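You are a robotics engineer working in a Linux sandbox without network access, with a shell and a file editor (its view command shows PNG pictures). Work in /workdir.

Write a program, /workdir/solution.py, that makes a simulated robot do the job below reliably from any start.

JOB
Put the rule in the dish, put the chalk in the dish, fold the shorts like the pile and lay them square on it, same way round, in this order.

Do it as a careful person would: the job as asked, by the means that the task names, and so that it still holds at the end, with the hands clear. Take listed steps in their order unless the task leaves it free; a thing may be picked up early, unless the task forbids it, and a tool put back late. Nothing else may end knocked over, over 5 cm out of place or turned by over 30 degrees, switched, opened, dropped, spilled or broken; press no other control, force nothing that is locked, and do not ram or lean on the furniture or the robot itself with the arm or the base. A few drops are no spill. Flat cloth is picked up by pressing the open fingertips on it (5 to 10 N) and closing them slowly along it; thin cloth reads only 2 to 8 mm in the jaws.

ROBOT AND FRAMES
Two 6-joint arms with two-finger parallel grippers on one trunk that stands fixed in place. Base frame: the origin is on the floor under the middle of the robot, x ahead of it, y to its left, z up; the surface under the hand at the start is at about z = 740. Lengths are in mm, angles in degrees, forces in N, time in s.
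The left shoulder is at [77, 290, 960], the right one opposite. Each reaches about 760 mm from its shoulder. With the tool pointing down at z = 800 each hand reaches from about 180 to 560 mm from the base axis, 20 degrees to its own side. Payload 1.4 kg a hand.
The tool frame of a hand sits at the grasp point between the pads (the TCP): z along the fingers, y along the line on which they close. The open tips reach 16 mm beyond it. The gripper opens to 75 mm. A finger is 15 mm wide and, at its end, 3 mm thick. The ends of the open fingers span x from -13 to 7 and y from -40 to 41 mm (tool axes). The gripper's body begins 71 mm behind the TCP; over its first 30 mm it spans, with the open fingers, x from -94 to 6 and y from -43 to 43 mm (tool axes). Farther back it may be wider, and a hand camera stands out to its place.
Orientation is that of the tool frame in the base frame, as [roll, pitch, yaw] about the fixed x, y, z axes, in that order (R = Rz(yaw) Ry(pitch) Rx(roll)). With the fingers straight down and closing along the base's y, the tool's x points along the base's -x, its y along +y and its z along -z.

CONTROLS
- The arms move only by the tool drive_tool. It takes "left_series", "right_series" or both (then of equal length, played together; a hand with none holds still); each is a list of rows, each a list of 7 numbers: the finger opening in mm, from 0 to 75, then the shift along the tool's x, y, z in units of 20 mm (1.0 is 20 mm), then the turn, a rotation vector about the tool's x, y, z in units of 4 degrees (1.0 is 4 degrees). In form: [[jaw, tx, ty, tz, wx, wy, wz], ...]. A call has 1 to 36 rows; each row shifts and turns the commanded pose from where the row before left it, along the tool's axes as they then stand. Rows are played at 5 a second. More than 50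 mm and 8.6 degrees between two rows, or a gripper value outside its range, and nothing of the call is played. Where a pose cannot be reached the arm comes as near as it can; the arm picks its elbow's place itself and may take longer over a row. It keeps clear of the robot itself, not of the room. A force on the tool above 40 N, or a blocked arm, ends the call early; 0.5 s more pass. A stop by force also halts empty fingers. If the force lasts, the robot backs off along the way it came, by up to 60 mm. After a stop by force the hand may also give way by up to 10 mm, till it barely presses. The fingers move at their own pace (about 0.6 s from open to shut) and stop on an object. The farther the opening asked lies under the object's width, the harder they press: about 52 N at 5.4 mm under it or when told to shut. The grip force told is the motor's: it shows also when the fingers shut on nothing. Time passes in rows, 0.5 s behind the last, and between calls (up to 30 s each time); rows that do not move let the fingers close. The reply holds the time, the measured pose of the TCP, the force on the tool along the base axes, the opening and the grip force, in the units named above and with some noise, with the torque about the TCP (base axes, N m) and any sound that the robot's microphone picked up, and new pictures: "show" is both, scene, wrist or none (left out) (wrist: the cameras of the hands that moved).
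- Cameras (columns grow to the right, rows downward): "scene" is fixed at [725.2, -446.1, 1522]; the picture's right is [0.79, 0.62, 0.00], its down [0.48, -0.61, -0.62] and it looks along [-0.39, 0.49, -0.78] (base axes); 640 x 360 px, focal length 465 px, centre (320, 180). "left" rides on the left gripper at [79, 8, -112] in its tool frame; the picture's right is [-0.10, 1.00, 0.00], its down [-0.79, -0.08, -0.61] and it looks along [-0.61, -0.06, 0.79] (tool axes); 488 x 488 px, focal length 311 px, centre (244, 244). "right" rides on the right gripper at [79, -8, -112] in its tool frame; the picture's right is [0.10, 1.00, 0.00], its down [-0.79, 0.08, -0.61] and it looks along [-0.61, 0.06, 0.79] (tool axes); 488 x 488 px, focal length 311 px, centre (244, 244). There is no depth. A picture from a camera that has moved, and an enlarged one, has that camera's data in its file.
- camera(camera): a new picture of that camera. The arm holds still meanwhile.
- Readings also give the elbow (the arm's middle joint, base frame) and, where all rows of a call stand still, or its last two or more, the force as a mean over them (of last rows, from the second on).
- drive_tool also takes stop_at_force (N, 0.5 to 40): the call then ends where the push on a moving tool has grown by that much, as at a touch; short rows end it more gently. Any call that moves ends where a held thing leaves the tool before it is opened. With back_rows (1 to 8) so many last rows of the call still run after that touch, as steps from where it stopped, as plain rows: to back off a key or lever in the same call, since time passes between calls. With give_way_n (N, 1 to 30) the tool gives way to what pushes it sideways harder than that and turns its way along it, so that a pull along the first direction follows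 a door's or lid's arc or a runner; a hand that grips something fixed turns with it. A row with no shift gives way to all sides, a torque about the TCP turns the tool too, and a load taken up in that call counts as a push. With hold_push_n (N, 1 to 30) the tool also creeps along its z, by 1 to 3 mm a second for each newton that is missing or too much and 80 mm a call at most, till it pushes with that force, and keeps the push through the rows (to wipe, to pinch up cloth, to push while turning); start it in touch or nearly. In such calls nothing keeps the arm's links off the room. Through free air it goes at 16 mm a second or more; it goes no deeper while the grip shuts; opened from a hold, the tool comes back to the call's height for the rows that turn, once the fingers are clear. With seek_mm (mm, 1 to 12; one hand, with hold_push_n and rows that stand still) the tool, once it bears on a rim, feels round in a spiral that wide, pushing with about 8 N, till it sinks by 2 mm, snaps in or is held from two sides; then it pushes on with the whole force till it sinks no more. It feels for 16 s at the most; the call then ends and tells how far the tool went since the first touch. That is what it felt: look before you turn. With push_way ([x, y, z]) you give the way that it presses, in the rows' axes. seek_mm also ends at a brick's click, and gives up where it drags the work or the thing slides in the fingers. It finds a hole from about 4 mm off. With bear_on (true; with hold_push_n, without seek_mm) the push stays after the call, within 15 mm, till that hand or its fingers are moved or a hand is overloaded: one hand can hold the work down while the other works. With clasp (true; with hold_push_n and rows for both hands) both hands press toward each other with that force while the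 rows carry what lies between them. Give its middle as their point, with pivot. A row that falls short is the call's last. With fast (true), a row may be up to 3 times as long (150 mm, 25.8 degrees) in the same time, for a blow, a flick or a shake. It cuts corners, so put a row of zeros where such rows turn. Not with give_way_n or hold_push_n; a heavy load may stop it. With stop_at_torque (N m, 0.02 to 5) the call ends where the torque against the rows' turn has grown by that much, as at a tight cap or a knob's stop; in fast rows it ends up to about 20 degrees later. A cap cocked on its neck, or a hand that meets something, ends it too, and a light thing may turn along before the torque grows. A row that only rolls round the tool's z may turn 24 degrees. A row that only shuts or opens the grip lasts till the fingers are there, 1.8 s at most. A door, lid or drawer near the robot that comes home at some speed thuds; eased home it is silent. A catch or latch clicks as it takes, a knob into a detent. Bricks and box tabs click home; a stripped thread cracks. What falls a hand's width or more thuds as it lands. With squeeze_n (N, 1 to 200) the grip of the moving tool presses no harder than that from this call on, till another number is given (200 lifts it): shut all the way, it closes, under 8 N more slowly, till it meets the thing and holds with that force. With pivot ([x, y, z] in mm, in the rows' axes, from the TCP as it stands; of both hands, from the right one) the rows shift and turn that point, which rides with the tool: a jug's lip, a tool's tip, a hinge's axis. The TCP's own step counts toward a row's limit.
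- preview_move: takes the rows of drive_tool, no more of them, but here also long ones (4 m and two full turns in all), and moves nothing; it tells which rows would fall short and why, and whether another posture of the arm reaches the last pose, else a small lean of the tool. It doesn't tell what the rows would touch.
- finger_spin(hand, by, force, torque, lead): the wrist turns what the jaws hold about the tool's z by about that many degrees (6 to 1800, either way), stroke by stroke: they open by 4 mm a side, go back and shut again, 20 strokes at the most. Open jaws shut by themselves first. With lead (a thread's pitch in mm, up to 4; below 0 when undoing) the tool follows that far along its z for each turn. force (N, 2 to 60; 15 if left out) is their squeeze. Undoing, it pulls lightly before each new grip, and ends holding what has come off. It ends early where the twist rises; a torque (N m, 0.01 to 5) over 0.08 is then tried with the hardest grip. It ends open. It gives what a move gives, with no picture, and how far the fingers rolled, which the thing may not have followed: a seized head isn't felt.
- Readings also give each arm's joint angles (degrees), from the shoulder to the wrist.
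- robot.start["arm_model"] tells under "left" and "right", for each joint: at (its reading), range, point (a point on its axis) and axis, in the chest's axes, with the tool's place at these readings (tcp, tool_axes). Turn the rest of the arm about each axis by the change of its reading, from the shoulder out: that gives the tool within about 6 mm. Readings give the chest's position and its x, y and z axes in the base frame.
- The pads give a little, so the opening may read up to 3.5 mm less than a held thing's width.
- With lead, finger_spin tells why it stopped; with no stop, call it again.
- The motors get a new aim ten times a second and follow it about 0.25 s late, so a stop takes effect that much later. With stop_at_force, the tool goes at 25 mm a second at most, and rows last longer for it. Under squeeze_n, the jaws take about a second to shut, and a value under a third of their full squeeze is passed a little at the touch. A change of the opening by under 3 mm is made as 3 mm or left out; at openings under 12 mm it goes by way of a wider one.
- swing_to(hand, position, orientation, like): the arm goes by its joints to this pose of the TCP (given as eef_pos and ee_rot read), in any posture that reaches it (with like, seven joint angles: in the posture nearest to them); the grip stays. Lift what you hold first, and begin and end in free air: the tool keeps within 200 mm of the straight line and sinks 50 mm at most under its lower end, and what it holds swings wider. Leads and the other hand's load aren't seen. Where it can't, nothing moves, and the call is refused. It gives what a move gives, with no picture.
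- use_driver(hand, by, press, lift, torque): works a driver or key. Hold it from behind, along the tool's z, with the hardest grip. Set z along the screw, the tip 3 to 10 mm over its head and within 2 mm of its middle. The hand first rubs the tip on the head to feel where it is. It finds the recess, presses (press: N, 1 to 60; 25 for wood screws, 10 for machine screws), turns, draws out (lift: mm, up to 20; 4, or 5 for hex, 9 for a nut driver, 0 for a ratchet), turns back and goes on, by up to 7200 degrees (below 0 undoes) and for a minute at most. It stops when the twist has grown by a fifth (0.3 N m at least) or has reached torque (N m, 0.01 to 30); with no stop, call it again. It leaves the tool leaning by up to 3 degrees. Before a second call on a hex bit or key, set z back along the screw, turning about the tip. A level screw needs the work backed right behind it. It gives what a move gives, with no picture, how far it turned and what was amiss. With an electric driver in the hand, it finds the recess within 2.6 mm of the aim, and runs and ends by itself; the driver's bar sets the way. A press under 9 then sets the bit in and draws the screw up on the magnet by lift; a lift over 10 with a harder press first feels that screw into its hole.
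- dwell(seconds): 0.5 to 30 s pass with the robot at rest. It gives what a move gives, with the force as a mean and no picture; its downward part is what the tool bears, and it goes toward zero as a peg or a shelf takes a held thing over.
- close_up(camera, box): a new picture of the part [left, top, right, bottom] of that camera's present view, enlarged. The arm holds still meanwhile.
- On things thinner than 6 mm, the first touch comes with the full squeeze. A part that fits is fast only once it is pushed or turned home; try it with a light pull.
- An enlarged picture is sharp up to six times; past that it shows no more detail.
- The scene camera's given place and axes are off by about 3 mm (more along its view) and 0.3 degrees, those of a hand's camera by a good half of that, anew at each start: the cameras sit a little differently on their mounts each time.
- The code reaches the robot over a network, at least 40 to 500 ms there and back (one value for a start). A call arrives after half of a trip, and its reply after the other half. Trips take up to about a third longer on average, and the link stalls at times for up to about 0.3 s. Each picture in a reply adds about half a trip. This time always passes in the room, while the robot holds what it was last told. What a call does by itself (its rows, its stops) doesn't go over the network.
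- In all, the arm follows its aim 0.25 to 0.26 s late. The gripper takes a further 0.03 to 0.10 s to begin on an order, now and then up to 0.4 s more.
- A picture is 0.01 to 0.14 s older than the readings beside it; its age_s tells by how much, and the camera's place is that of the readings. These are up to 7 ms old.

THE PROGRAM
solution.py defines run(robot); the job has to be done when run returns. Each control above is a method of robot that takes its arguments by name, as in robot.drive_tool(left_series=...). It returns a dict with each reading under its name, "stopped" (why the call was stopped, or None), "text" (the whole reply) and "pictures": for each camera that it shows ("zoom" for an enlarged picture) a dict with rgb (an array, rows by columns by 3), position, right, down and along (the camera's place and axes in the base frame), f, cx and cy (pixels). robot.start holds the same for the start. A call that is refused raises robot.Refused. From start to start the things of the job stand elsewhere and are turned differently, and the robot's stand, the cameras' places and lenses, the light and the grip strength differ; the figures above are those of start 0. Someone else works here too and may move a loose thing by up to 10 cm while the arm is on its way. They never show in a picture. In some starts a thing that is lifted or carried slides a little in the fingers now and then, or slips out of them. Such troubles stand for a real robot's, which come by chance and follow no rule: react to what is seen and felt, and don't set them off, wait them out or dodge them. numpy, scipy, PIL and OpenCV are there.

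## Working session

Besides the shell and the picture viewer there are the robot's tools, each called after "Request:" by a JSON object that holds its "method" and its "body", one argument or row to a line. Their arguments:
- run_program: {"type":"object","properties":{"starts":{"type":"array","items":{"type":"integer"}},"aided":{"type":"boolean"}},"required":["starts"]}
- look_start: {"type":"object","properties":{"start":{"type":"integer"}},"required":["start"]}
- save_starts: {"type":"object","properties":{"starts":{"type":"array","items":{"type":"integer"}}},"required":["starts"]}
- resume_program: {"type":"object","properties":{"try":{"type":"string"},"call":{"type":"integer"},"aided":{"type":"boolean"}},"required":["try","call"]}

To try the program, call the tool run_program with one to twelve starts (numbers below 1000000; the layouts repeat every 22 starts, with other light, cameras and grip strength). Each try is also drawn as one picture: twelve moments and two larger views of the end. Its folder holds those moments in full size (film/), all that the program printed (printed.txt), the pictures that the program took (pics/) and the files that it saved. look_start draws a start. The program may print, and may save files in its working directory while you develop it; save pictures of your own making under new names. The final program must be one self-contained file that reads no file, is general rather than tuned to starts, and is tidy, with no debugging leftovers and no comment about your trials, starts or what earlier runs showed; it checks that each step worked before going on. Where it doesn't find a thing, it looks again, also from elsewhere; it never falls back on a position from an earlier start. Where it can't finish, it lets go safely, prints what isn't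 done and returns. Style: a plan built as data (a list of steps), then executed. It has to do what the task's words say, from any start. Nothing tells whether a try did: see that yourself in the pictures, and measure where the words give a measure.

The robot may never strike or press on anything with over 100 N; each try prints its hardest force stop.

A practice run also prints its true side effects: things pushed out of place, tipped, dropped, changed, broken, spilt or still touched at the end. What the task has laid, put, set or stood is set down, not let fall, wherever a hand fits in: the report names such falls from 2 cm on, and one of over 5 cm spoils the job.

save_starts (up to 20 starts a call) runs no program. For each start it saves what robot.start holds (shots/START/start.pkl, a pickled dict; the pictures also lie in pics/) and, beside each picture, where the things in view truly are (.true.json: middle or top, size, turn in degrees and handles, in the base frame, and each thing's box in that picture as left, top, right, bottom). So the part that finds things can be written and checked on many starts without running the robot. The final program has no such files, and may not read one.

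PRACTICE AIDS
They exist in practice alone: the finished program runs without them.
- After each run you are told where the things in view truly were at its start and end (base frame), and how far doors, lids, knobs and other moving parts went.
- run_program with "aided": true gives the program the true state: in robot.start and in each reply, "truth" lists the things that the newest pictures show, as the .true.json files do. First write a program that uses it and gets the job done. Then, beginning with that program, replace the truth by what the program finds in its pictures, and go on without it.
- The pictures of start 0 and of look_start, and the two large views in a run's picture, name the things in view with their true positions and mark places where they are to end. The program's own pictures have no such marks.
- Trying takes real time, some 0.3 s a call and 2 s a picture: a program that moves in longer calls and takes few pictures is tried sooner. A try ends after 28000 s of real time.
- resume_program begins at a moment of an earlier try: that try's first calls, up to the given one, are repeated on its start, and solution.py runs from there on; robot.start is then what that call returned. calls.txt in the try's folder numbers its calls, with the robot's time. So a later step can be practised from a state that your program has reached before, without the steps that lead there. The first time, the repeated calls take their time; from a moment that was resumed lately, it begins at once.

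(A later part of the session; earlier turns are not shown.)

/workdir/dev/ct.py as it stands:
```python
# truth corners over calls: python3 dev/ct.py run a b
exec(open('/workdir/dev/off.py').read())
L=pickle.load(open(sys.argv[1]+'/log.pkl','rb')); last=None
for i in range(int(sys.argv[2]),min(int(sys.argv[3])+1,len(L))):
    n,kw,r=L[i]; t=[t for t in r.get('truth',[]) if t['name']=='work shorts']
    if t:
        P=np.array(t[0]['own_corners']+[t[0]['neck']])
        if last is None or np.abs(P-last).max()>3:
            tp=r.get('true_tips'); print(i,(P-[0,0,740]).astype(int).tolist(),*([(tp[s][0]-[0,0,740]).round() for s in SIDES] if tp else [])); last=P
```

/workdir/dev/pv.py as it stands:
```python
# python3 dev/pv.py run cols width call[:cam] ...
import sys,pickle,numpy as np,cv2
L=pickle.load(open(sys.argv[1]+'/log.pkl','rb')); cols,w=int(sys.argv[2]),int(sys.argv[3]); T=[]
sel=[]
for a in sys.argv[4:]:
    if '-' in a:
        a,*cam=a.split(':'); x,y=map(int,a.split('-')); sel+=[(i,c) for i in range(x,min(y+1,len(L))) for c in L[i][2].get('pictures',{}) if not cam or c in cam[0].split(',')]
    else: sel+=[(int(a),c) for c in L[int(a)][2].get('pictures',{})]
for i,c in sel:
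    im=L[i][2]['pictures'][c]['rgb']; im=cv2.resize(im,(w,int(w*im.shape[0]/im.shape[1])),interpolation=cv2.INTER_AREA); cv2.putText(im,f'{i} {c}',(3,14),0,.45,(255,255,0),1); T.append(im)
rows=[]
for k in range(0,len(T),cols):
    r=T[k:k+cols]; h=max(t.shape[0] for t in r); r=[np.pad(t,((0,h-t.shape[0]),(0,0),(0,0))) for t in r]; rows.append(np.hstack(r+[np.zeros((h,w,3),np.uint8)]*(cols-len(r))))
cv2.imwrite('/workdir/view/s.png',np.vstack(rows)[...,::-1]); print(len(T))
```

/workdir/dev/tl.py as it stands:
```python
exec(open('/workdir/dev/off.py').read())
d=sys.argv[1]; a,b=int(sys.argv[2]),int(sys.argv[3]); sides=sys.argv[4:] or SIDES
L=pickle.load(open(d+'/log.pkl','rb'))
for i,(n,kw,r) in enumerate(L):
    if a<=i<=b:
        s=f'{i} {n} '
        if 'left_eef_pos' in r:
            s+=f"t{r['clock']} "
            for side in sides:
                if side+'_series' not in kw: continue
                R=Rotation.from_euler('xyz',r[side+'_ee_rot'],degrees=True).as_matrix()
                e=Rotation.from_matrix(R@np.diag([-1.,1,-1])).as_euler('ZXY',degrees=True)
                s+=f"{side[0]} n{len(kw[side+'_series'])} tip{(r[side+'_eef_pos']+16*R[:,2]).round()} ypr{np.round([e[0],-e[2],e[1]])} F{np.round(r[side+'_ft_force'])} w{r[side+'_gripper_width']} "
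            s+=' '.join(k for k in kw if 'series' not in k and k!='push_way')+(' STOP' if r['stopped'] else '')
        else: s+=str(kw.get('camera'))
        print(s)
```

View /workdir/view/s.png

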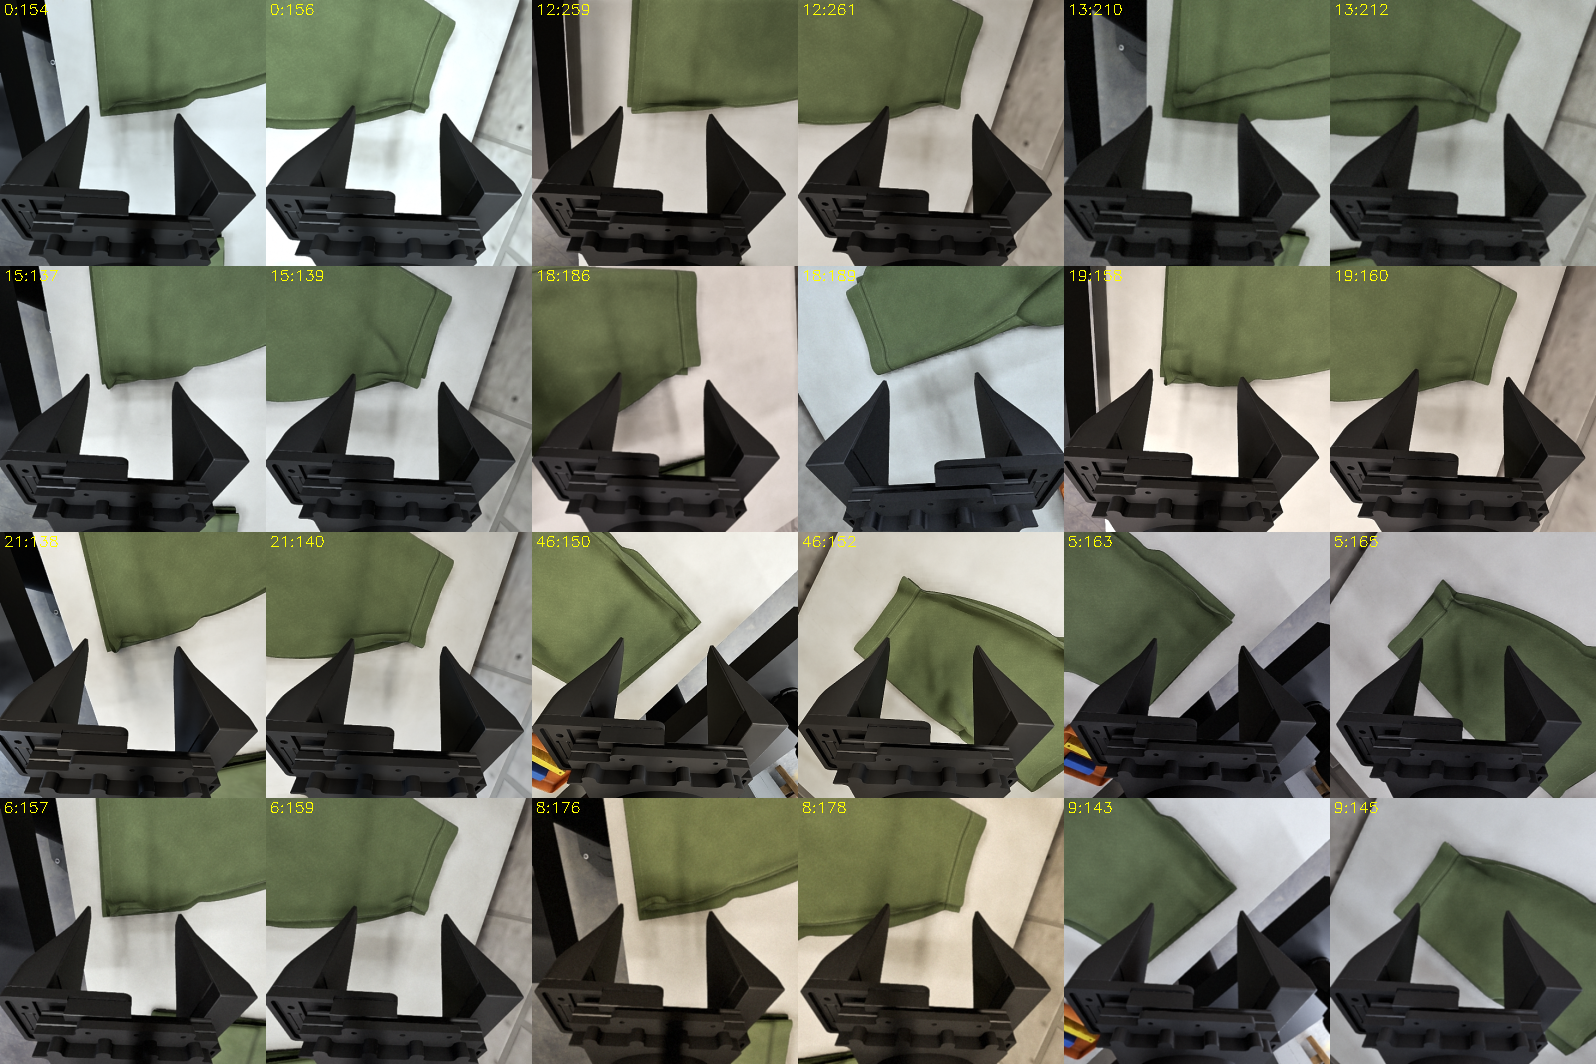

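```bash
cd /workdir && python3 dev/pv.py runs/040_start46 3 520 147 150 152; cp view/s.png view/a.png; python3 dev/pv.py runs/040_start5 3 520 160 163 165; python3 -c "
import cv2,numpy as np
cv2.imwrite('view/s.png',np.vstack([cv2.imread('view/a.png'),cv2.imread('view/s.png')]))"; python3 dev/tl.py runs/040_start46 108 147;  python3 dev/ct.py runs/040_start46 108 147; python3 dev/ct.py runs/040_start5 144 160; python3 dev/ct.py runs/040_start15 120 135; python3 dev/ct.py runs/040_start9 125 142
```

```text
3
3
108 drive_tool t204.6 l n14 tip[297. 295. 999.] ypr[ 1. 13.  0.] F[2. 0. 2.] w74.4 
109 drive_tool t209.8 r n22 tip[ 270. -465.  930.] ypr[ 78. -48.  12.] F[ 3.  0. -1.] w75.2 
110 camera right
111 drive_tool t213.5 r n11 tip[ 620. -383.  932.] ypr[ 98. -46. -18.] F[-6. -3. -0.] w75.2 
112 camera right
113 drive_tool t219.2 r n22 tip[ 272. -604.  981.] ypr[-52.  13.  -4.] F[ 3. -4.  2.] w75.2 
114 camera scene
115 close_up scene
116 drive_tool t221.1 l n1 tip[294. 297. 999.] ypr[-0. 13.  1.] F[ 1. -1.  0.] w74.4 
117 drive_tool t223.7 l n9 tip[312.  49. 856.] ypr[-7. -5. -2.] F[-4.  2. -0.] w74.4 
118 camera left
119 drive_tool t226.4 l n7 tip[313.  45. 758.] ypr[-6. -4. -2.] F[-1.  1.  3.] w56.4 
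120 drive_tool t227.8 l n3 tip[313.  45. 750.] ypr[-6. -4. -2.] F[-1.  0.  2.] w56.4 hold_push_n
121 drive_tool t229.3 l n3 tip[313.  45. 742.] ypr[-6. -5. -2.] F[-1.  2.  6.] w56.4 hold_push_n
122 drive_tool t230.7 l n3 tip[312.  44. 742.] ypr[-6. -5. -2.] F[1. 1. 8.] w56.4 hold_push_n
123 drive_tool t235.7 l n5 tip[311.  36. 742.] ypr[-6. -5. -5.] F[ 4. -3. 10.] w12.4 squeeze_n hold_push_n
124 drive_tool t237.1 l n3 tip[315.  38. 760.] ypr[-6. -4. -3.] F[-0. -0. -2.] w9.6 
125 drive_tool t242.6 r n23 tip[632. -69. 855.] ypr[-8. 39. -1.] F[-8. -3.  1.] w75.2 
126 camera right
127 drive_tool t245.3 r n7 tip[643. -66. 762.] ypr[-8. 39. -1.] F[-8. -4.  2.] w56.0 
128 drive_tool t246.9 r n4 tip[651. -62. 766.] ypr[-8. 40. -0.] F[-7. -3.  2.] w56.0 
129 drive_tool t248.4 r n3 tip[646. -65. 755.] ypr[-8. 39. -1.] F[2. 1. 1.] w56.0 hold_push_n
130 drive_tool t249.8 r n3 tip[647. -64. 750.] ypr[-8. 39. -1.] F[-6. -3.  7.] w56.0 hold_push_n
131 drive_tool t251.2 r n3 tip[647. -64. 749.] ypr[-8. 39. -1.] F[-5. -3.  9.] w56.0 hold_push_n
132 drive_tool t256.4 r n5 tip[658. -68. 750.] ypr[-10.  42.  -2.] F[-10.  -4.   9.] w4.4 squeeze_n hold_push_n
133 drive_tool t257.9 r n3 tip[650. -66. 755.] ypr[-9. 40. -2.] F[ 0.  1. -3.] w4.4 
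134 drive_tool t261.2 l n11 tip[336. 151. 983.] ypr[ -7.   5. -48.] F[-3. -2. -3.] w10.0 r n11 tip[670.  85. 902.] ypr[20. 61.  8.] F[-11.  -7.   0.] w4.4 
135 drive_tool t265.1 l n15 tip[ 298. -163.  899.] ypr[ -7.   4. -65.] F[-2.  4.  1.] w10.0 r n15 tip[ 662. -134.  843.] ypr[18. 35. -7.] F[-11.  -2.  -1.] w4.4 
136 camera left
137 camera right
138 camera scene
139 drive_tool t269.8 l n12 tip[ 298. -257.  766.] ypr[ -7.   6. -64.] F[-2.  5.  3.] w10.0 r n12 tip[ 666. -176.  754.] ypr[ 13.  38. -24.] F[2. 3. 5.] w4.4 
140 drive_tool t271.5 l n4 tip[ 299. -258.  765.] ypr[ -6.   6. -64.] F[0. 3. 2.] w10.0 r n4 tip[ 668. -178.  754.] ypr[  9.  42. -25.] F[2. 3. 3.] w4.4 
141 drive_tool t273.1 l n4 tip[ 296. -257.  764.] ypr[ -6.   6. -63.] F[ 5. -2. -2.] w10.0 r n4 tip[ 667. -177.  757.] ypr[  9.  42. -25.] F[ 5.  2. -2.] w4.4 
142 drive_tool t274.8 l n4 tip[ 293. -256.  765.] ypr[ -6.   6. -63.] F[ 5. -4. -3.] w10.0 r n4 tip[ 665. -177.  760.] ypr[  9.  42. -25.] F[ 6.  3. -3.] w4.4 
143 drive_tool t276.4 l n4 tip[ 290. -257.  787.] ypr[ -6.   5. -64.] F[ 2. -4. -3.] w30.4 r n4 tip[ 666. -176.  777.] ypr[  8.  42. -25.] F[ 0. -0. -3.] w30.4 
144 drive_tool t279.1 l n9 tip[ 283. -336.  818.] ypr[ -7.   6. -64.] F[ 1. -2. -3.] w30.4 r n9 tip[ 662. -259.  806.] ypr[  8.  42. -25.] F[ 0.  0. -3.] w30.4 
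145 drive_tool t281.0 l n5 tip[ 290. -285.  918.] ypr[ -6.   6. -64.] F[ 2. -6. -1.] w30.4 r n5 tip[ 624. -246.  921.] ypr[  8.  43. -25.] F[ 0. -0. -3.] w30.4 
146 drive_tool t285.6 l n18 tip[ 289.  297. 1001.] ypr[-0. 13.  0.] F[1. 0. 0.] w75.2 r n18 tip[ 272. -601.  985.] ypr[-52.  13.  -3.] F[ 3. -3. -0.] w75.2 
147 close_up scene
108 [[259, 77, 6], [203, -555, 6], [691, -479, 7], [725, -87, 11], [709, -281, 2]] [295. 294. 260.] [ 270. -604.  239.]
123 [[271, 72, 1], [205, -555, 5], [687, -474, 5], [723, -83, 10], [705, -276, 2]] [311.  39.   2.] [ 272. -604.  239.]
124 [[283, 79, 9], [206, -554, 5], [686, -473, 5], [722, -83, 10], [704, -276, 2]] [314.  41.  19.] [ 272. -604.  240.]
132 [[286, 80, 8], [213, -532, 5], [700, -456, 5], [724, -63, 8], [717, -258, 2]] [315.  43.  20.] [656. -79.   2.]
133 [[285, 81, 8], [213, -532, 4], [701, -453, 5], [714, -59, 8], [715, -254, 2]] [315.  43.  20.] [648. -77.   8.]
134 [[319, 187, 214], [245, -301, 4], [730, -207, 6], [722, 116, 154], [740, -10, 9]] [335. 152. 246.] [670.  75. 152.]
135 [[279, -130, 116], [245, -301, 4], [730, -208, 6], [714, -97, 95], [740, -14, 11]] [ 298. -159.  154.] [ 660. -142.   99.]
139 [[283, -223, 9], [249, -300, 2], [736, -216, 5], [724, -149, 23], [749, -22, 11]] [ 299. -251.   17.] [ 666. -185.    8.]
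142 [[278, -222, 9], [249, -300, 2], [736, -219, 6], [721, -149, 27], [751, -25, 12]] [ 294. -250.   16.] [ 665. -186.   14.]
143 [[272, -224, 16], [249, -299, 2], [736, -219, 5], [728, -181, 46], [751, -25, 11]] [ 291. -251.   39.] [ 666. -185.   31.]
144 [[261, -273, 23], [249, -300, 2], [736, -219, 4], [733, -210, 33], [751, -26, 12]] [ 283. -331.   68.] [ 662. -266.   61.]
144 [[270, 28, 23], [207, -579, 3], [696, -504, 5], [715, -110, 12], [712, -305, 2]] [322.  -3.  18.] [ 658. -128.   13.]
145 [[279, 180, 228], [264, -340, 4], [739, -204, 5], [698, 126, 148], [731, -7, 12]] [333. 155. 243.] [665.  75. 154.]
146 [[244, -128, 133], [265, -338, 4], [739, -201, 5], [699, -91, 97], [731, -17, 18]] [ 293. -153.  153.] [ 657. -142.  102.]
150 [[261, -257, 10], [266, -338, 3], [742, -202, 5], [718, -164, 39], [732, -16, 17]] [ 315. -279.   19.] [ 675. -185.   10.]
151 [[264, -258, 10], [269, -338, 3], [745, -205, 5], [723, -178, 42], [737, -17, 17]] [ 316. -279.   18.] [ 679. -187.   11.]
154 [[271, -321, 24], [270, -338, 2], [745, -204, 5], [728, -193, 37], [738, -13, 13]] [ 311. -280.   35.] [ 681. -188.   32.]
120 [[317, 177, 222], [267, -324, 5], [745, -200, 5], [716, 115, 163], [742, -3, 13]] [337. 153. 243.] [667.  76. 155.]
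121 [[281, -138, 128], [267, -323, 4], [745, -198, 5], [702, -95, 94], [740, -31, 23]] [ 298. -158.  155.] [ 656. -141.  100.]
125 [[302, -242, 16], [271, -323, 2], [751, -205, 4], [737, -162, 19], [748, -34, 22]] [ 320. -271.   18.] [ 676. -175.   10.]
126 [[303, -243, 17], [272, -323, 2], [754, -209, 4], [740, -167, 21], [752, -38, 22]] [ 322. -271.   18.] [ 679. -178.   10.]
127 [[299, -241, 18], [273, -323, 4], [753, -209, 5], [740, -167, 21], [752, -38, 22]] [ 318. -268.   15.] [ 679. -178.   12.]
129 [[284, -250, 25], [272, -323, 2], [751, -207, 5], [731, -180, 47], [752, -36, 22]] [ 306. -268.   38.] [ 683. -177.   32.]
131 [[291, -330, 21], [272, -323, 2], [752, -207, 4], [730, -231, 19], [752, -36, 22]] [ 310. -347.   68.] [ 683. -256.   63.]
125 [[298, 180, 239], [243, -318, 5], [727, -223, 5], [725, 110, 153], [736, -27, 16]] [332. 157. 244.] [666.  78. 151.]
126 [[265, -134, 146], [244, -314, 4], [729, -220, 5], [720, -101, 99], [739, -26, 11]] [ 296. -155.  158.] [ 655. -141.   95.]
128 [[265, -135, 146], [244, -314, 4], [729, -220, 5], [718, -97, 99], [739, -26, 11]]
130 [[263, -238, 12], [246, -312, 3], [733, -225, 5], [729, -190, 38], [740, -31, 12]] [ 295. -257.   19.] [ 654. -196.    2.]
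131 [[264, -240, 12], [248, -312, 3], [735, -230, 5], [732, -194, 39], [745, -35, 12]] [ 296. -258.   19.] [ 657. -199.    2.]
132 [[260, -242, 11], [247, -312, 3], [735, -231, 5], [730, -192, 42], [746, -37, 13]] [ 293. -258.   17.] [ 656. -199.    7.]
133 [[256, -242, 10], [246, -311, 3], [734, -233, 5], [729, -188, 45], [747, -40, 14]] [ 289. -258.   17.] [ 654. -200.   11.]
134 [[251, -245, 19], [244, -310, 3], [732, -235, 5], [729, -228, 27], [748, -42, 15]] [ 275. -258.   37.] [ 668. -196.   37.]
135 [[251, -248, 24], [244, -310, 3], [732, -235, 4], [729, -228, 28], [748, -42, 15]] [ 282. -259.   41.] [ 659. -198.   32.]
137 [[255, -307, 20], [244, -311, 2], [732, -235, 4], [730, -231, 23], [748, -42, 14]] [ 276. -337.   67.] [ 657. -275.   64.]
```

View /workdir/view/s.png

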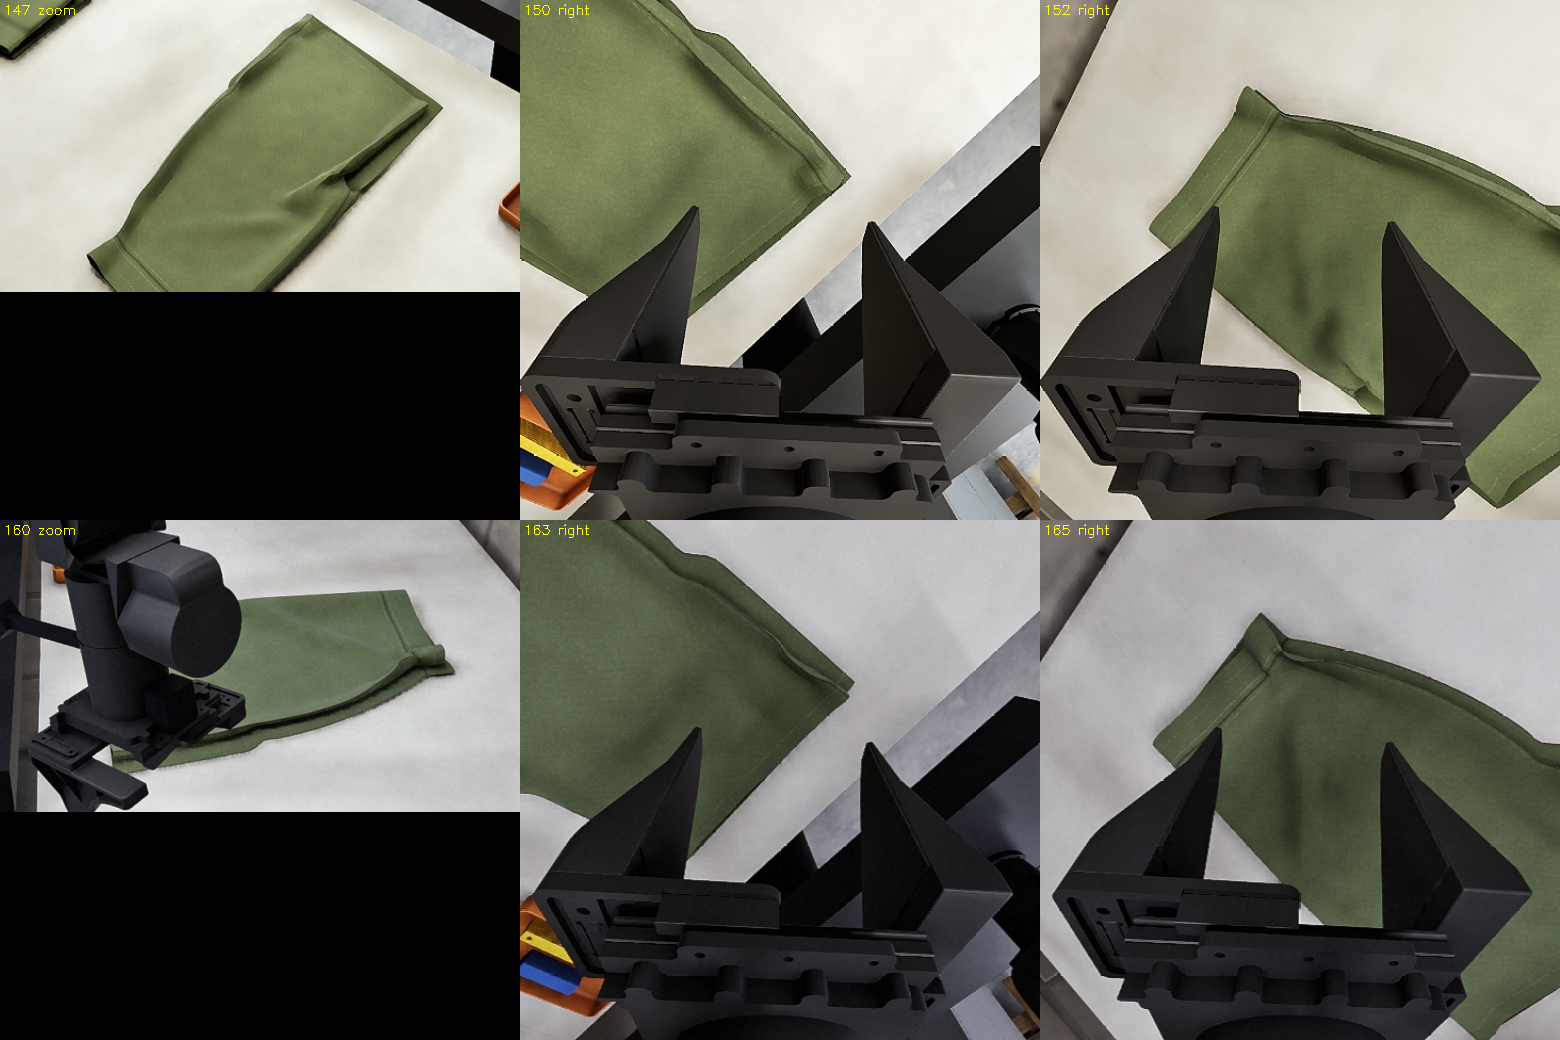

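```bash
cd /workdir; wc -l src/*.py dev/devlib.py dev/e22.py; cat src/a_head.py src/b_arm.py
```

```text
  122 src/a_head.py
  174 src/b_arm.py
  252 src/c_vision.py
  106 src/d_hands.py
  179 src/e_things.py
  196 src/f_cloth.py
  120 src/g_pile.py
   40 src/h_plan.py
  106 dev/devlib.py
   25 dev/e22.py
 1320 total
"""Puts the rule and the chalk in the dish, folds the shorts like the pile and lays them on it.

Lengths are in mm. Angles of hands and things are in degrees, joint angles in radians. All
poses are true poses in the base frame: the arms' joint offsets are found first, from pictures.
"""
from collections import namedtuple

import cv2
import numpy as np
from scipy.ndimage import gaussian_filter1d
from scipy.optimize import least_squares, minimize
from scipy.spatial import cKDTree
from scipy.spatial.transform import Rotation

TABLE = 740.                   # height of the table top
WORKSPACE = np.array([[120., -1100.], [960., 520.]])
PLATE = (180., 885.)           # the robot's mounting plate, with a margin: below this x and this z
FINGER = 16.                   # how far the fingertips reach beyond the TCP
UP = np.array([0., 0., 1.])
SIDES = ('left', 'right')

Pose = namedtuple('Pose', 'tip axes jaw')
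Thing = namedtuple('Thing', 'name hues length width height')

RULE = Thing('rule', (38, 62), 125., 16., 22.)
CHALK = Thing('chalk', (200, 245), 75., 22., 22.)
DISH = Thing('dish', (0, 34), 170., 120., 28.)
CLOTH_HUES = (62, 125)
DISH_FLOOR = 4.                # above the table
GRIP_HEIGHT = 6.               # of the fingertips above a small thing's foot
FINGER_ROOM = 34.              # that a finger needs between the shorts and the dish
TOW_REACH = 695.               # how far from its foot an arm can hold cloth with the hand leaning out
TRAILER_LENGTH = 210.          # towed shorts follow the grip like a trailer of this length,
TRAILER_SKEW = 6.              # which runs straight when pulled by this much off their diagonal,
TRAILER_CLIMB = -6.            # and turns by this much as it climbs the pile
HEM_CLEARANCE = -58.           # the grip crosses the pile's spine this near its end, so the hems miss that corner
EDGE_BITES = ((56, 44), (56, 44), (66, 56), (75, 66), (75, 80))      # jaw opening, and cloth within it
FOLDING_PLACE = (445, -28), -5     # with the crotch here and so turned, both hands reach both sides of the fold
CARRY_HEIGHT = 45.             # by which a small thing is lifted

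# Poses in free air, as fingertip x, y, z and yaw, pitch, roll. The survey's bend each joint both ways.
PARKED = dict(left=(290, 300, 1000, 0, 12, 0), right=(270, -600, 980, -50, 12, 0))
SURVEY = dict(
    left=[(290, 30, 1040, 25, -35, -45), (260, 10, 1070, 50, -15, -30), (290, -40, 1070, -65, 25, 30),
          (310, 20, 840, -50, 40, -30), (430, -40, 920, -145, -35, 35), (560, 70, 870, -115, 30, 40),
          (450, 110, 1060, -130, 5, 25), (300, 250, 990, -95, 30, 25)],
    right=[(280, -360, 950, -10, 0, 20), (260, -20, 880, -5, 5, -15), (250, -160, 940, 110, -35, -35),
           (520, -210, 870, 90, 5, 0), (410, -380, 940, 90, -25, -25), (510, -380, 1060, 95, 10, -30),
           (500, -220, 980, -80, 0, 15), (350, -260, 960, -115, -20, 40)])


class Failed(Exception):
    """A step that cannot be finished."""


# ---------------------------------------------------------------- geometry

def wrap(angle, full=360.):
    return (angle + full / 2) % full - full / 2


def heading(vector):
    return np.degrees(np.arctan2(vector[1], vector[0]))


def norm(vectors):
    return np.linalg.norm(vectors, axis=-1)


def raised(points, z):
    """Points of the plan at height z."""
    points = np.asarray(points, float)
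    return np.concatenate([points, np.broadcast_to(z, points.shape[:-1])[..., None]], -1)


def tool_axes(yaw, pitch=0., roll=0.):
    """Fingers down and closing across yaw; pitch leans the tips along yaw, roll to its left."""
    angles = np.stack(np.broadcast_arrays(yaw, roll, np.negative(pitch)), -1)
    return Rotation.from_euler('ZXY', angles, degrees=True).as_matrix() @ np.diag([-1., 1., -1.])


def backed(pose, back=0., up=0., jaw=None):
    """A pose drawn back along the fingers and raised."""
    return Pose(pose.tip - back * pose.axes[:, 2] + up * UP, pose.axes, jaw)


def chain(screws, amounts):
    """The rigid motion (turn, shift) of a chain of joints, and where its screws then lie."""
    turn, shift, moved = np.eye(3), np.zeros(3), []
    for screw, amount in zip(screws, amounts):
        axis, slide = screw[:3], screw[3:]
        moved.append(np.r_[turn @ axis, turn @ slide + np.cross(shift, turn @ axis)])
        step = Rotation.from_rotvec(axis * amount).as_matrix()
        shift = shift + turn @ ((np.eye(3) - step) @ np.cross(axis, slide) if axis.any() else slide * amount)
        turn = turn @ step
    return turn, shift, np.array(moved)


def free_screws(centre):
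    """Three slides and three turns about a point."""
    return np.block([[np.zeros((3, 3)), np.eye(3)], [np.eye(3), np.cross(centre, np.eye(3))]])


class Frame:
    """A place and a direction on the table: u runs along the direction, v to its left."""

    def __init__(self, origin, angle):
        self.origin, self.angle = np.array(origin, float), float(angle)
        self.u = np.array([np.cos(np.radians(angle)), np.sin(np.radians(angle))])
        self.v = np.array([-self.u[1], self.u[0]])
        self.axes = np.array([self.u, self.v])

    def world(self, points):
        return self.origin + np.asarray(points, float) @ self.axes

    def local(self, points):
        return (np.asarray(points, float)[..., :2] - self.origin) @ self.axes.T

    def moved(self, u=0., v=0., turn=0.):
        return Frame(self.world([u, v]), self.angle + turn)


# ---------------------------------------------------------------- arms

class Arm:
    """Kinematics and state of one arm.

    Its error is what the readings leave out: a shift and turn of its foot, an offset of each
    joint, and a shift and turn of its camera. The joints also sag under the hand's weight.
    """

    spread = np.r_[7, 4, 2, np.radians([.4, 1.2, .6, .1, 1.2, .3, 2, 1.7, 2]), [1.5] * 3, np.radians([.2] * 3)]
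    jitter = np.r_[[.8] * 3, np.radians([.12] * 3)]
    softness = np.radians([0, .23, -.32, .96, .79, 1.74]) / 300      # per mm of lever
    camera, gaze = np.array([79., 0., -128.]), np.array([-.39, 0., .92])      # from the tips, tool axes
    hull = np.array([[106, y, -138] for y in (-25, 25)] + [[-44, y, -216] for y in (-45, 45)]
                    + [[x, y, -87] for x in (-94, 6) for y in (-43, 43)], float)

    def __init__(self, start, side):
        model = start['arm_model'][side]
        real = norm(model['axis']) > .5
        chest = UP * round(start['chest position'][2])
        axis = np.array(model['axis'])[real]
        axis /= norm(axis)[:, None]
        point = np.array(model['point'])[real] + chest
        self.side, self.error = side, np.zeros(18)
        self.limits = np.radians(model['range'])[real]
        self.foot, self.screws = free_screws(point[0]), np.c_[axis, np.cross(point, axis)]
        self.home_joints = np.radians(model['at'])[real]
        self.home_axes = Rotation.from_matrix(np.transpose(model['tool_axes'])).as_matrix()
        self.home_tip = model['tcp'] + chest + FINGER * self.home_axes[:, 2]

        wrist = point[5] + axis[5] * (axis[5] @ (point[4] - point[5]))
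        self.wrist = self.home_axes.T @ (wrist - self.home_tip)
        self.base, self.knots = point[0, :2], point[1:4]
        self.shoulder = norm(point[1, :2] - self.base), point[1, 2]
        self.links = norm(np.diff([point[1], point[2], point[3], wrist], axis=0))
        fingers = self.home_axes[:, 2]
        self.senses = np.sign([axis[0, 2], 1, 1, 1, axis[4] @ np.cross(fingers, axis[1]), axis[5] @ fingers])
        self.zeros = np.zeros(6)
        self.zeros = self.home_joints - self.inverse(self.home_tip, self.home_axes)[0]
        self.read(start)
        self.command = self.joints

    def read(self, reply):
        axes = Rotation.from_euler('xyz', reply[self.side + '_ee_rot'], degrees=True).as_matrix()
        self.joints = self.inverse(reply[self.side + '_eef_pos'] + FINGER * axes[:, 2], axes)[0]
        self.width = reply[self.side + '_gripper_width']
        self.load = reply[self.side + '_ft_force'][2]

    def forward(self, joints):
        turn, shift, _ = chain(self.screws, joints - self.home_joints)
        return turn @ self.home_tip + shift, turn @ self.home_axes

    def inverse(self, tip, axes):
        """Joint angles for (stacked) poses, and how many mm of stretch the arm has left."""
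        wrist = tip + axes @ self.wrist
        swivel = np.arctan2(wrist[..., 1] - self.base[1], wrist[..., 0] - self.base[0])
        out = np.stack([np.cos(swivel), np.sin(swivel), 0 * swivel], -1)
        fingers = axes[..., 2]
        pitch = np.arctan2((fingers * out).sum(-1), -fingers[..., 2])
        swing = np.arcsin(np.clip((fingers * np.cross(UP, out)).sum(-1), -1, 1))
        hinge = out * np.cos(pitch)[..., None] + UP * np.sin(pitch)[..., None]
        roll = np.arctan2((axes[..., 1] * hinge).sum(-1), -(axes[..., 0] * hinge).sum(-1))
        upper, fore, hand = self.links
        ahead = norm(wrist[..., :2] - self.base) - self.shoulder[0] - hand * np.sin(pitch)
        above = wrist[..., 2] - self.shoulder[1] + hand * np.cos(pitch)
        span = np.hypot(ahead, above)
        elbow = np.arccos(np.clip((span ** 2 - upper ** 2 - fore ** 2) / (2 * upper * fore), -1, 1))
        lean = np.arctan2(ahead, above) - np.arctan2(fore * np.sin(elbow), upper + fore * np.cos(elbow))
        joints = np.stack([swivel, lean, elbow, np.pi - pitch - lean - elbow, swing, roll], -1)
        return wrap(joints * self.senses + self.zeros, 2 * np.pi), upper + fore - span

    def solve(self, tip, axes):
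        """The readings at which the hand truly has this pose, and the room (mm or degrees) to a limit."""
        turn, shift, _ = chain(self.foot, self.error[:6])
        joints, stretch = self.inverse((tip - shift) @ turn, turn.T @ axes)
        joints = joints - self.error[6:12]
        room = np.degrees(np.minimum(joints - self.limits[:, 0], self.limits[:, 1] - joints))
        return joints, np.minimum(room.min(-1), stretch)

    def sag(self, joints):
        turn, shift, screws = chain(self.screws, joints - self.home_joints)
        return -self.softness * (np.cross(screws[:, :3], turn @ self.home_tip + shift) + screws[:, 3:])[:, 2]

    def true(self, joints):
        """The pose that the hand truly has at these readings."""
        turn, shift, _ = chain(self.foot, self.error[:6])
        tip, axes = self.forward(joints + self.error[6:12] + self.sag(joints))
        return Pose(turn @ tip + shift, turn @ axes, None)

    def rebase(self, shift):
        """Notes that the commanded pose lies elsewhere than was thought."""
        tip, axes = self.forward(self.command)
        self.command = self.inverse(tip + shift, axes)[0]

    def camera_chain(self, place):
        """The screws through which the error moves the camera as it now stands, and their sag."""
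        turn, shift, screws = chain(self.screws, self.joints - self.home_joints)
        axes = (turn @ self.home_axes).T
        mount = np.block([[np.zeros((3, 3)), axes], [axes, np.cross(place, axes)]])
        return np.r_[self.foot, screws, mount], np.r_[np.zeros(6), self.sag(self.joints), np.zeros(6)]

    def lean(self, tip, yaw, pitch=0., roll=0., level=1., room=8., floor=TABLE + 18):
        """The pitch and roll nearest to the given ones with which the hand gets to tip, or None.

        level is how much more the roll counts than the pitch; the hand's body stays above floor.
        """
        pitches, rolls = (grid.ravel() for grid in np.meshgrid(pitch + np.arange(-60, 61, 2.),
                                                               roll + np.arange(-60, 61, 2.)))
        axes = tool_axes(yaw, pitches, rolls)
        x, _, z = (tip + self.hull @ axes.transpose(0, 2, 1)).T
        fits = (self.solve(tip, axes)[1] > room) & (z > np.where(x < PLATE[0], PLATE[1], floor)).all(0)
        best = np.where(fits, (pitches - pitch) ** 2 + level * (rolls - roll) ** 2, np.inf).argmin()
        return (pitches[best], rolls[best]) if fits.any() else None

    def reach(self, tip, yaw, pitch=0., roll=0., jaw=None, short=0, **terms):
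        """A pose at tip that leans as nearly as asked. If need be, it stays short of tip by up to that much."""
        inward = raised(Frame(self.base, heading(self.base - tip[:2])).u, 0)
        for by in range(0, short + 1, 5):
            lean = self.lean(tip + by * inward, yaw, pitch, roll, **terms)
            if lean:
                return Pose(tip + by * inward, tool_axes(yaw, *lean), jaw)
        raise Failed(f'the {self.side} hand cannot reach {tip.round()}')

    def aim(self, target, place, other):
        """A pose in free air, clear of the other arm, whose camera looks at target from near place, or None."""
        yaws, pitches, rolls, scales = (grid.ravel() for grid in np.meshgrid(
            np.arange(-180, 180, 10.), np.arange(-45, 46, 7.5), np.arange(-45, 46, 7.5), [.8, 1., 1.25, 1.6]))
        axes = tool_axes(yaws, pitches, rolls)
        cameras = target - axes @ self.gaze * (norm(place - target) * scales)[:, None]
        tips = cameras - axes @ self.camera
        joints, room = self.solve(tips, axes)
        parts = np.stack([tips, cameras, tips + axes @ self.wrist])
        free = ((room > 12) & (parts[..., 2] > TABLE + 120).all(0) & (parts[..., 0] > PLATE[0] + 30).all(0)
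                & (cKDTree(other.balls()[:, :3]).query(parts)[0] > 170).all(0))
        best = np.where(free, norm(cameras - place) + 12 * norm(joints - self.joints), np.inf).argmin()
        return Pose(tips[best], axes[best], 75.) if free.any() else None

    def balls(self):
        """Spheres (x, y, z, radius) that roughly cover the arm as it now stands."""
        knots = [turn @ point + shift for count, point in enumerate(self.knots, 1)
                 for turn, shift, _ in [chain(self.screws[:count], self.joints - self.home_joints)]]
        tip, axes = self.forward(self.joints)
        knots += [tip + axes @ self.wrist, tip + axes @ [-44, 0, -150]]
        limbs = raised(np.linspace(knots[:-1], knots[1:], 9).reshape(-1, 3), 48.)
        back = np.tile(np.linspace(0, 110, 16), 2)
        radii, signs = 5 + .2 * back, np.repeat([1, -1], 16)
        fingers = np.c_[-.08 * back, signs * (self.width / 2 + radii - 4), -back, radii]
        hand = np.r_[fingers, [[-12, y, -105, 30] for y in range(-45, 46, 15)]]
        return np.r_[limbs, np.c_[tip + hand[:, :3] @ axes.T, hand[:, 3]]]

    def between(self, first, last, count, by_joints):
        """The joint readings along a way in count equal parts, both ends included."""
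        parts = np.linspace(0, 1, count + 1)[:, None]
        if by_joints:
            way = self.solve(*first[:2])[0] * (1 - parts) + self.solve(*last[:2])[0] * parts
        else:
            turn = Rotation.from_matrix(first.axes.T @ last.axes).as_rotvec()
            axes = first.axes @ Rotation.from_rotvec(turn * parts).as_matrix()
            way = self.solve(first.tip * (1 - parts) + last.tip * parts, axes)[0]
        way = way - self.sag(way[0]) * (1 - parts) - self.sag(way[-1]) * parts
        return np.clip(way, self.limits[:, 0] + .02, self.limits[:, 1] - .02)

    def steps(self, way):
        """The shifts (mm) and turns (degrees) of the TCP, in its own axes, along joint readings."""
        tips, axes = map(np.array, zip(*map(self.forward, way)))
        shifts = np.einsum('nji,nj->ni', axes[:-1], np.diff(tips - FINGER * axes[..., 2], axis=0))
        return shifts, Rotation.from_matrix(axes[:-1].transpose(0, 2, 1) @ axes[1:]).as_rotvec(degrees=True)

    def count(self, first, last, step, by_joints):
        """How many rows of at most step mm a way takes."""
        shifts, turns = self.steps(self.between(first, last, 12, by_joints))
        return int(12 * max(norm(shifts).max() / step, norm(turns).max() / 7)) + 1
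```

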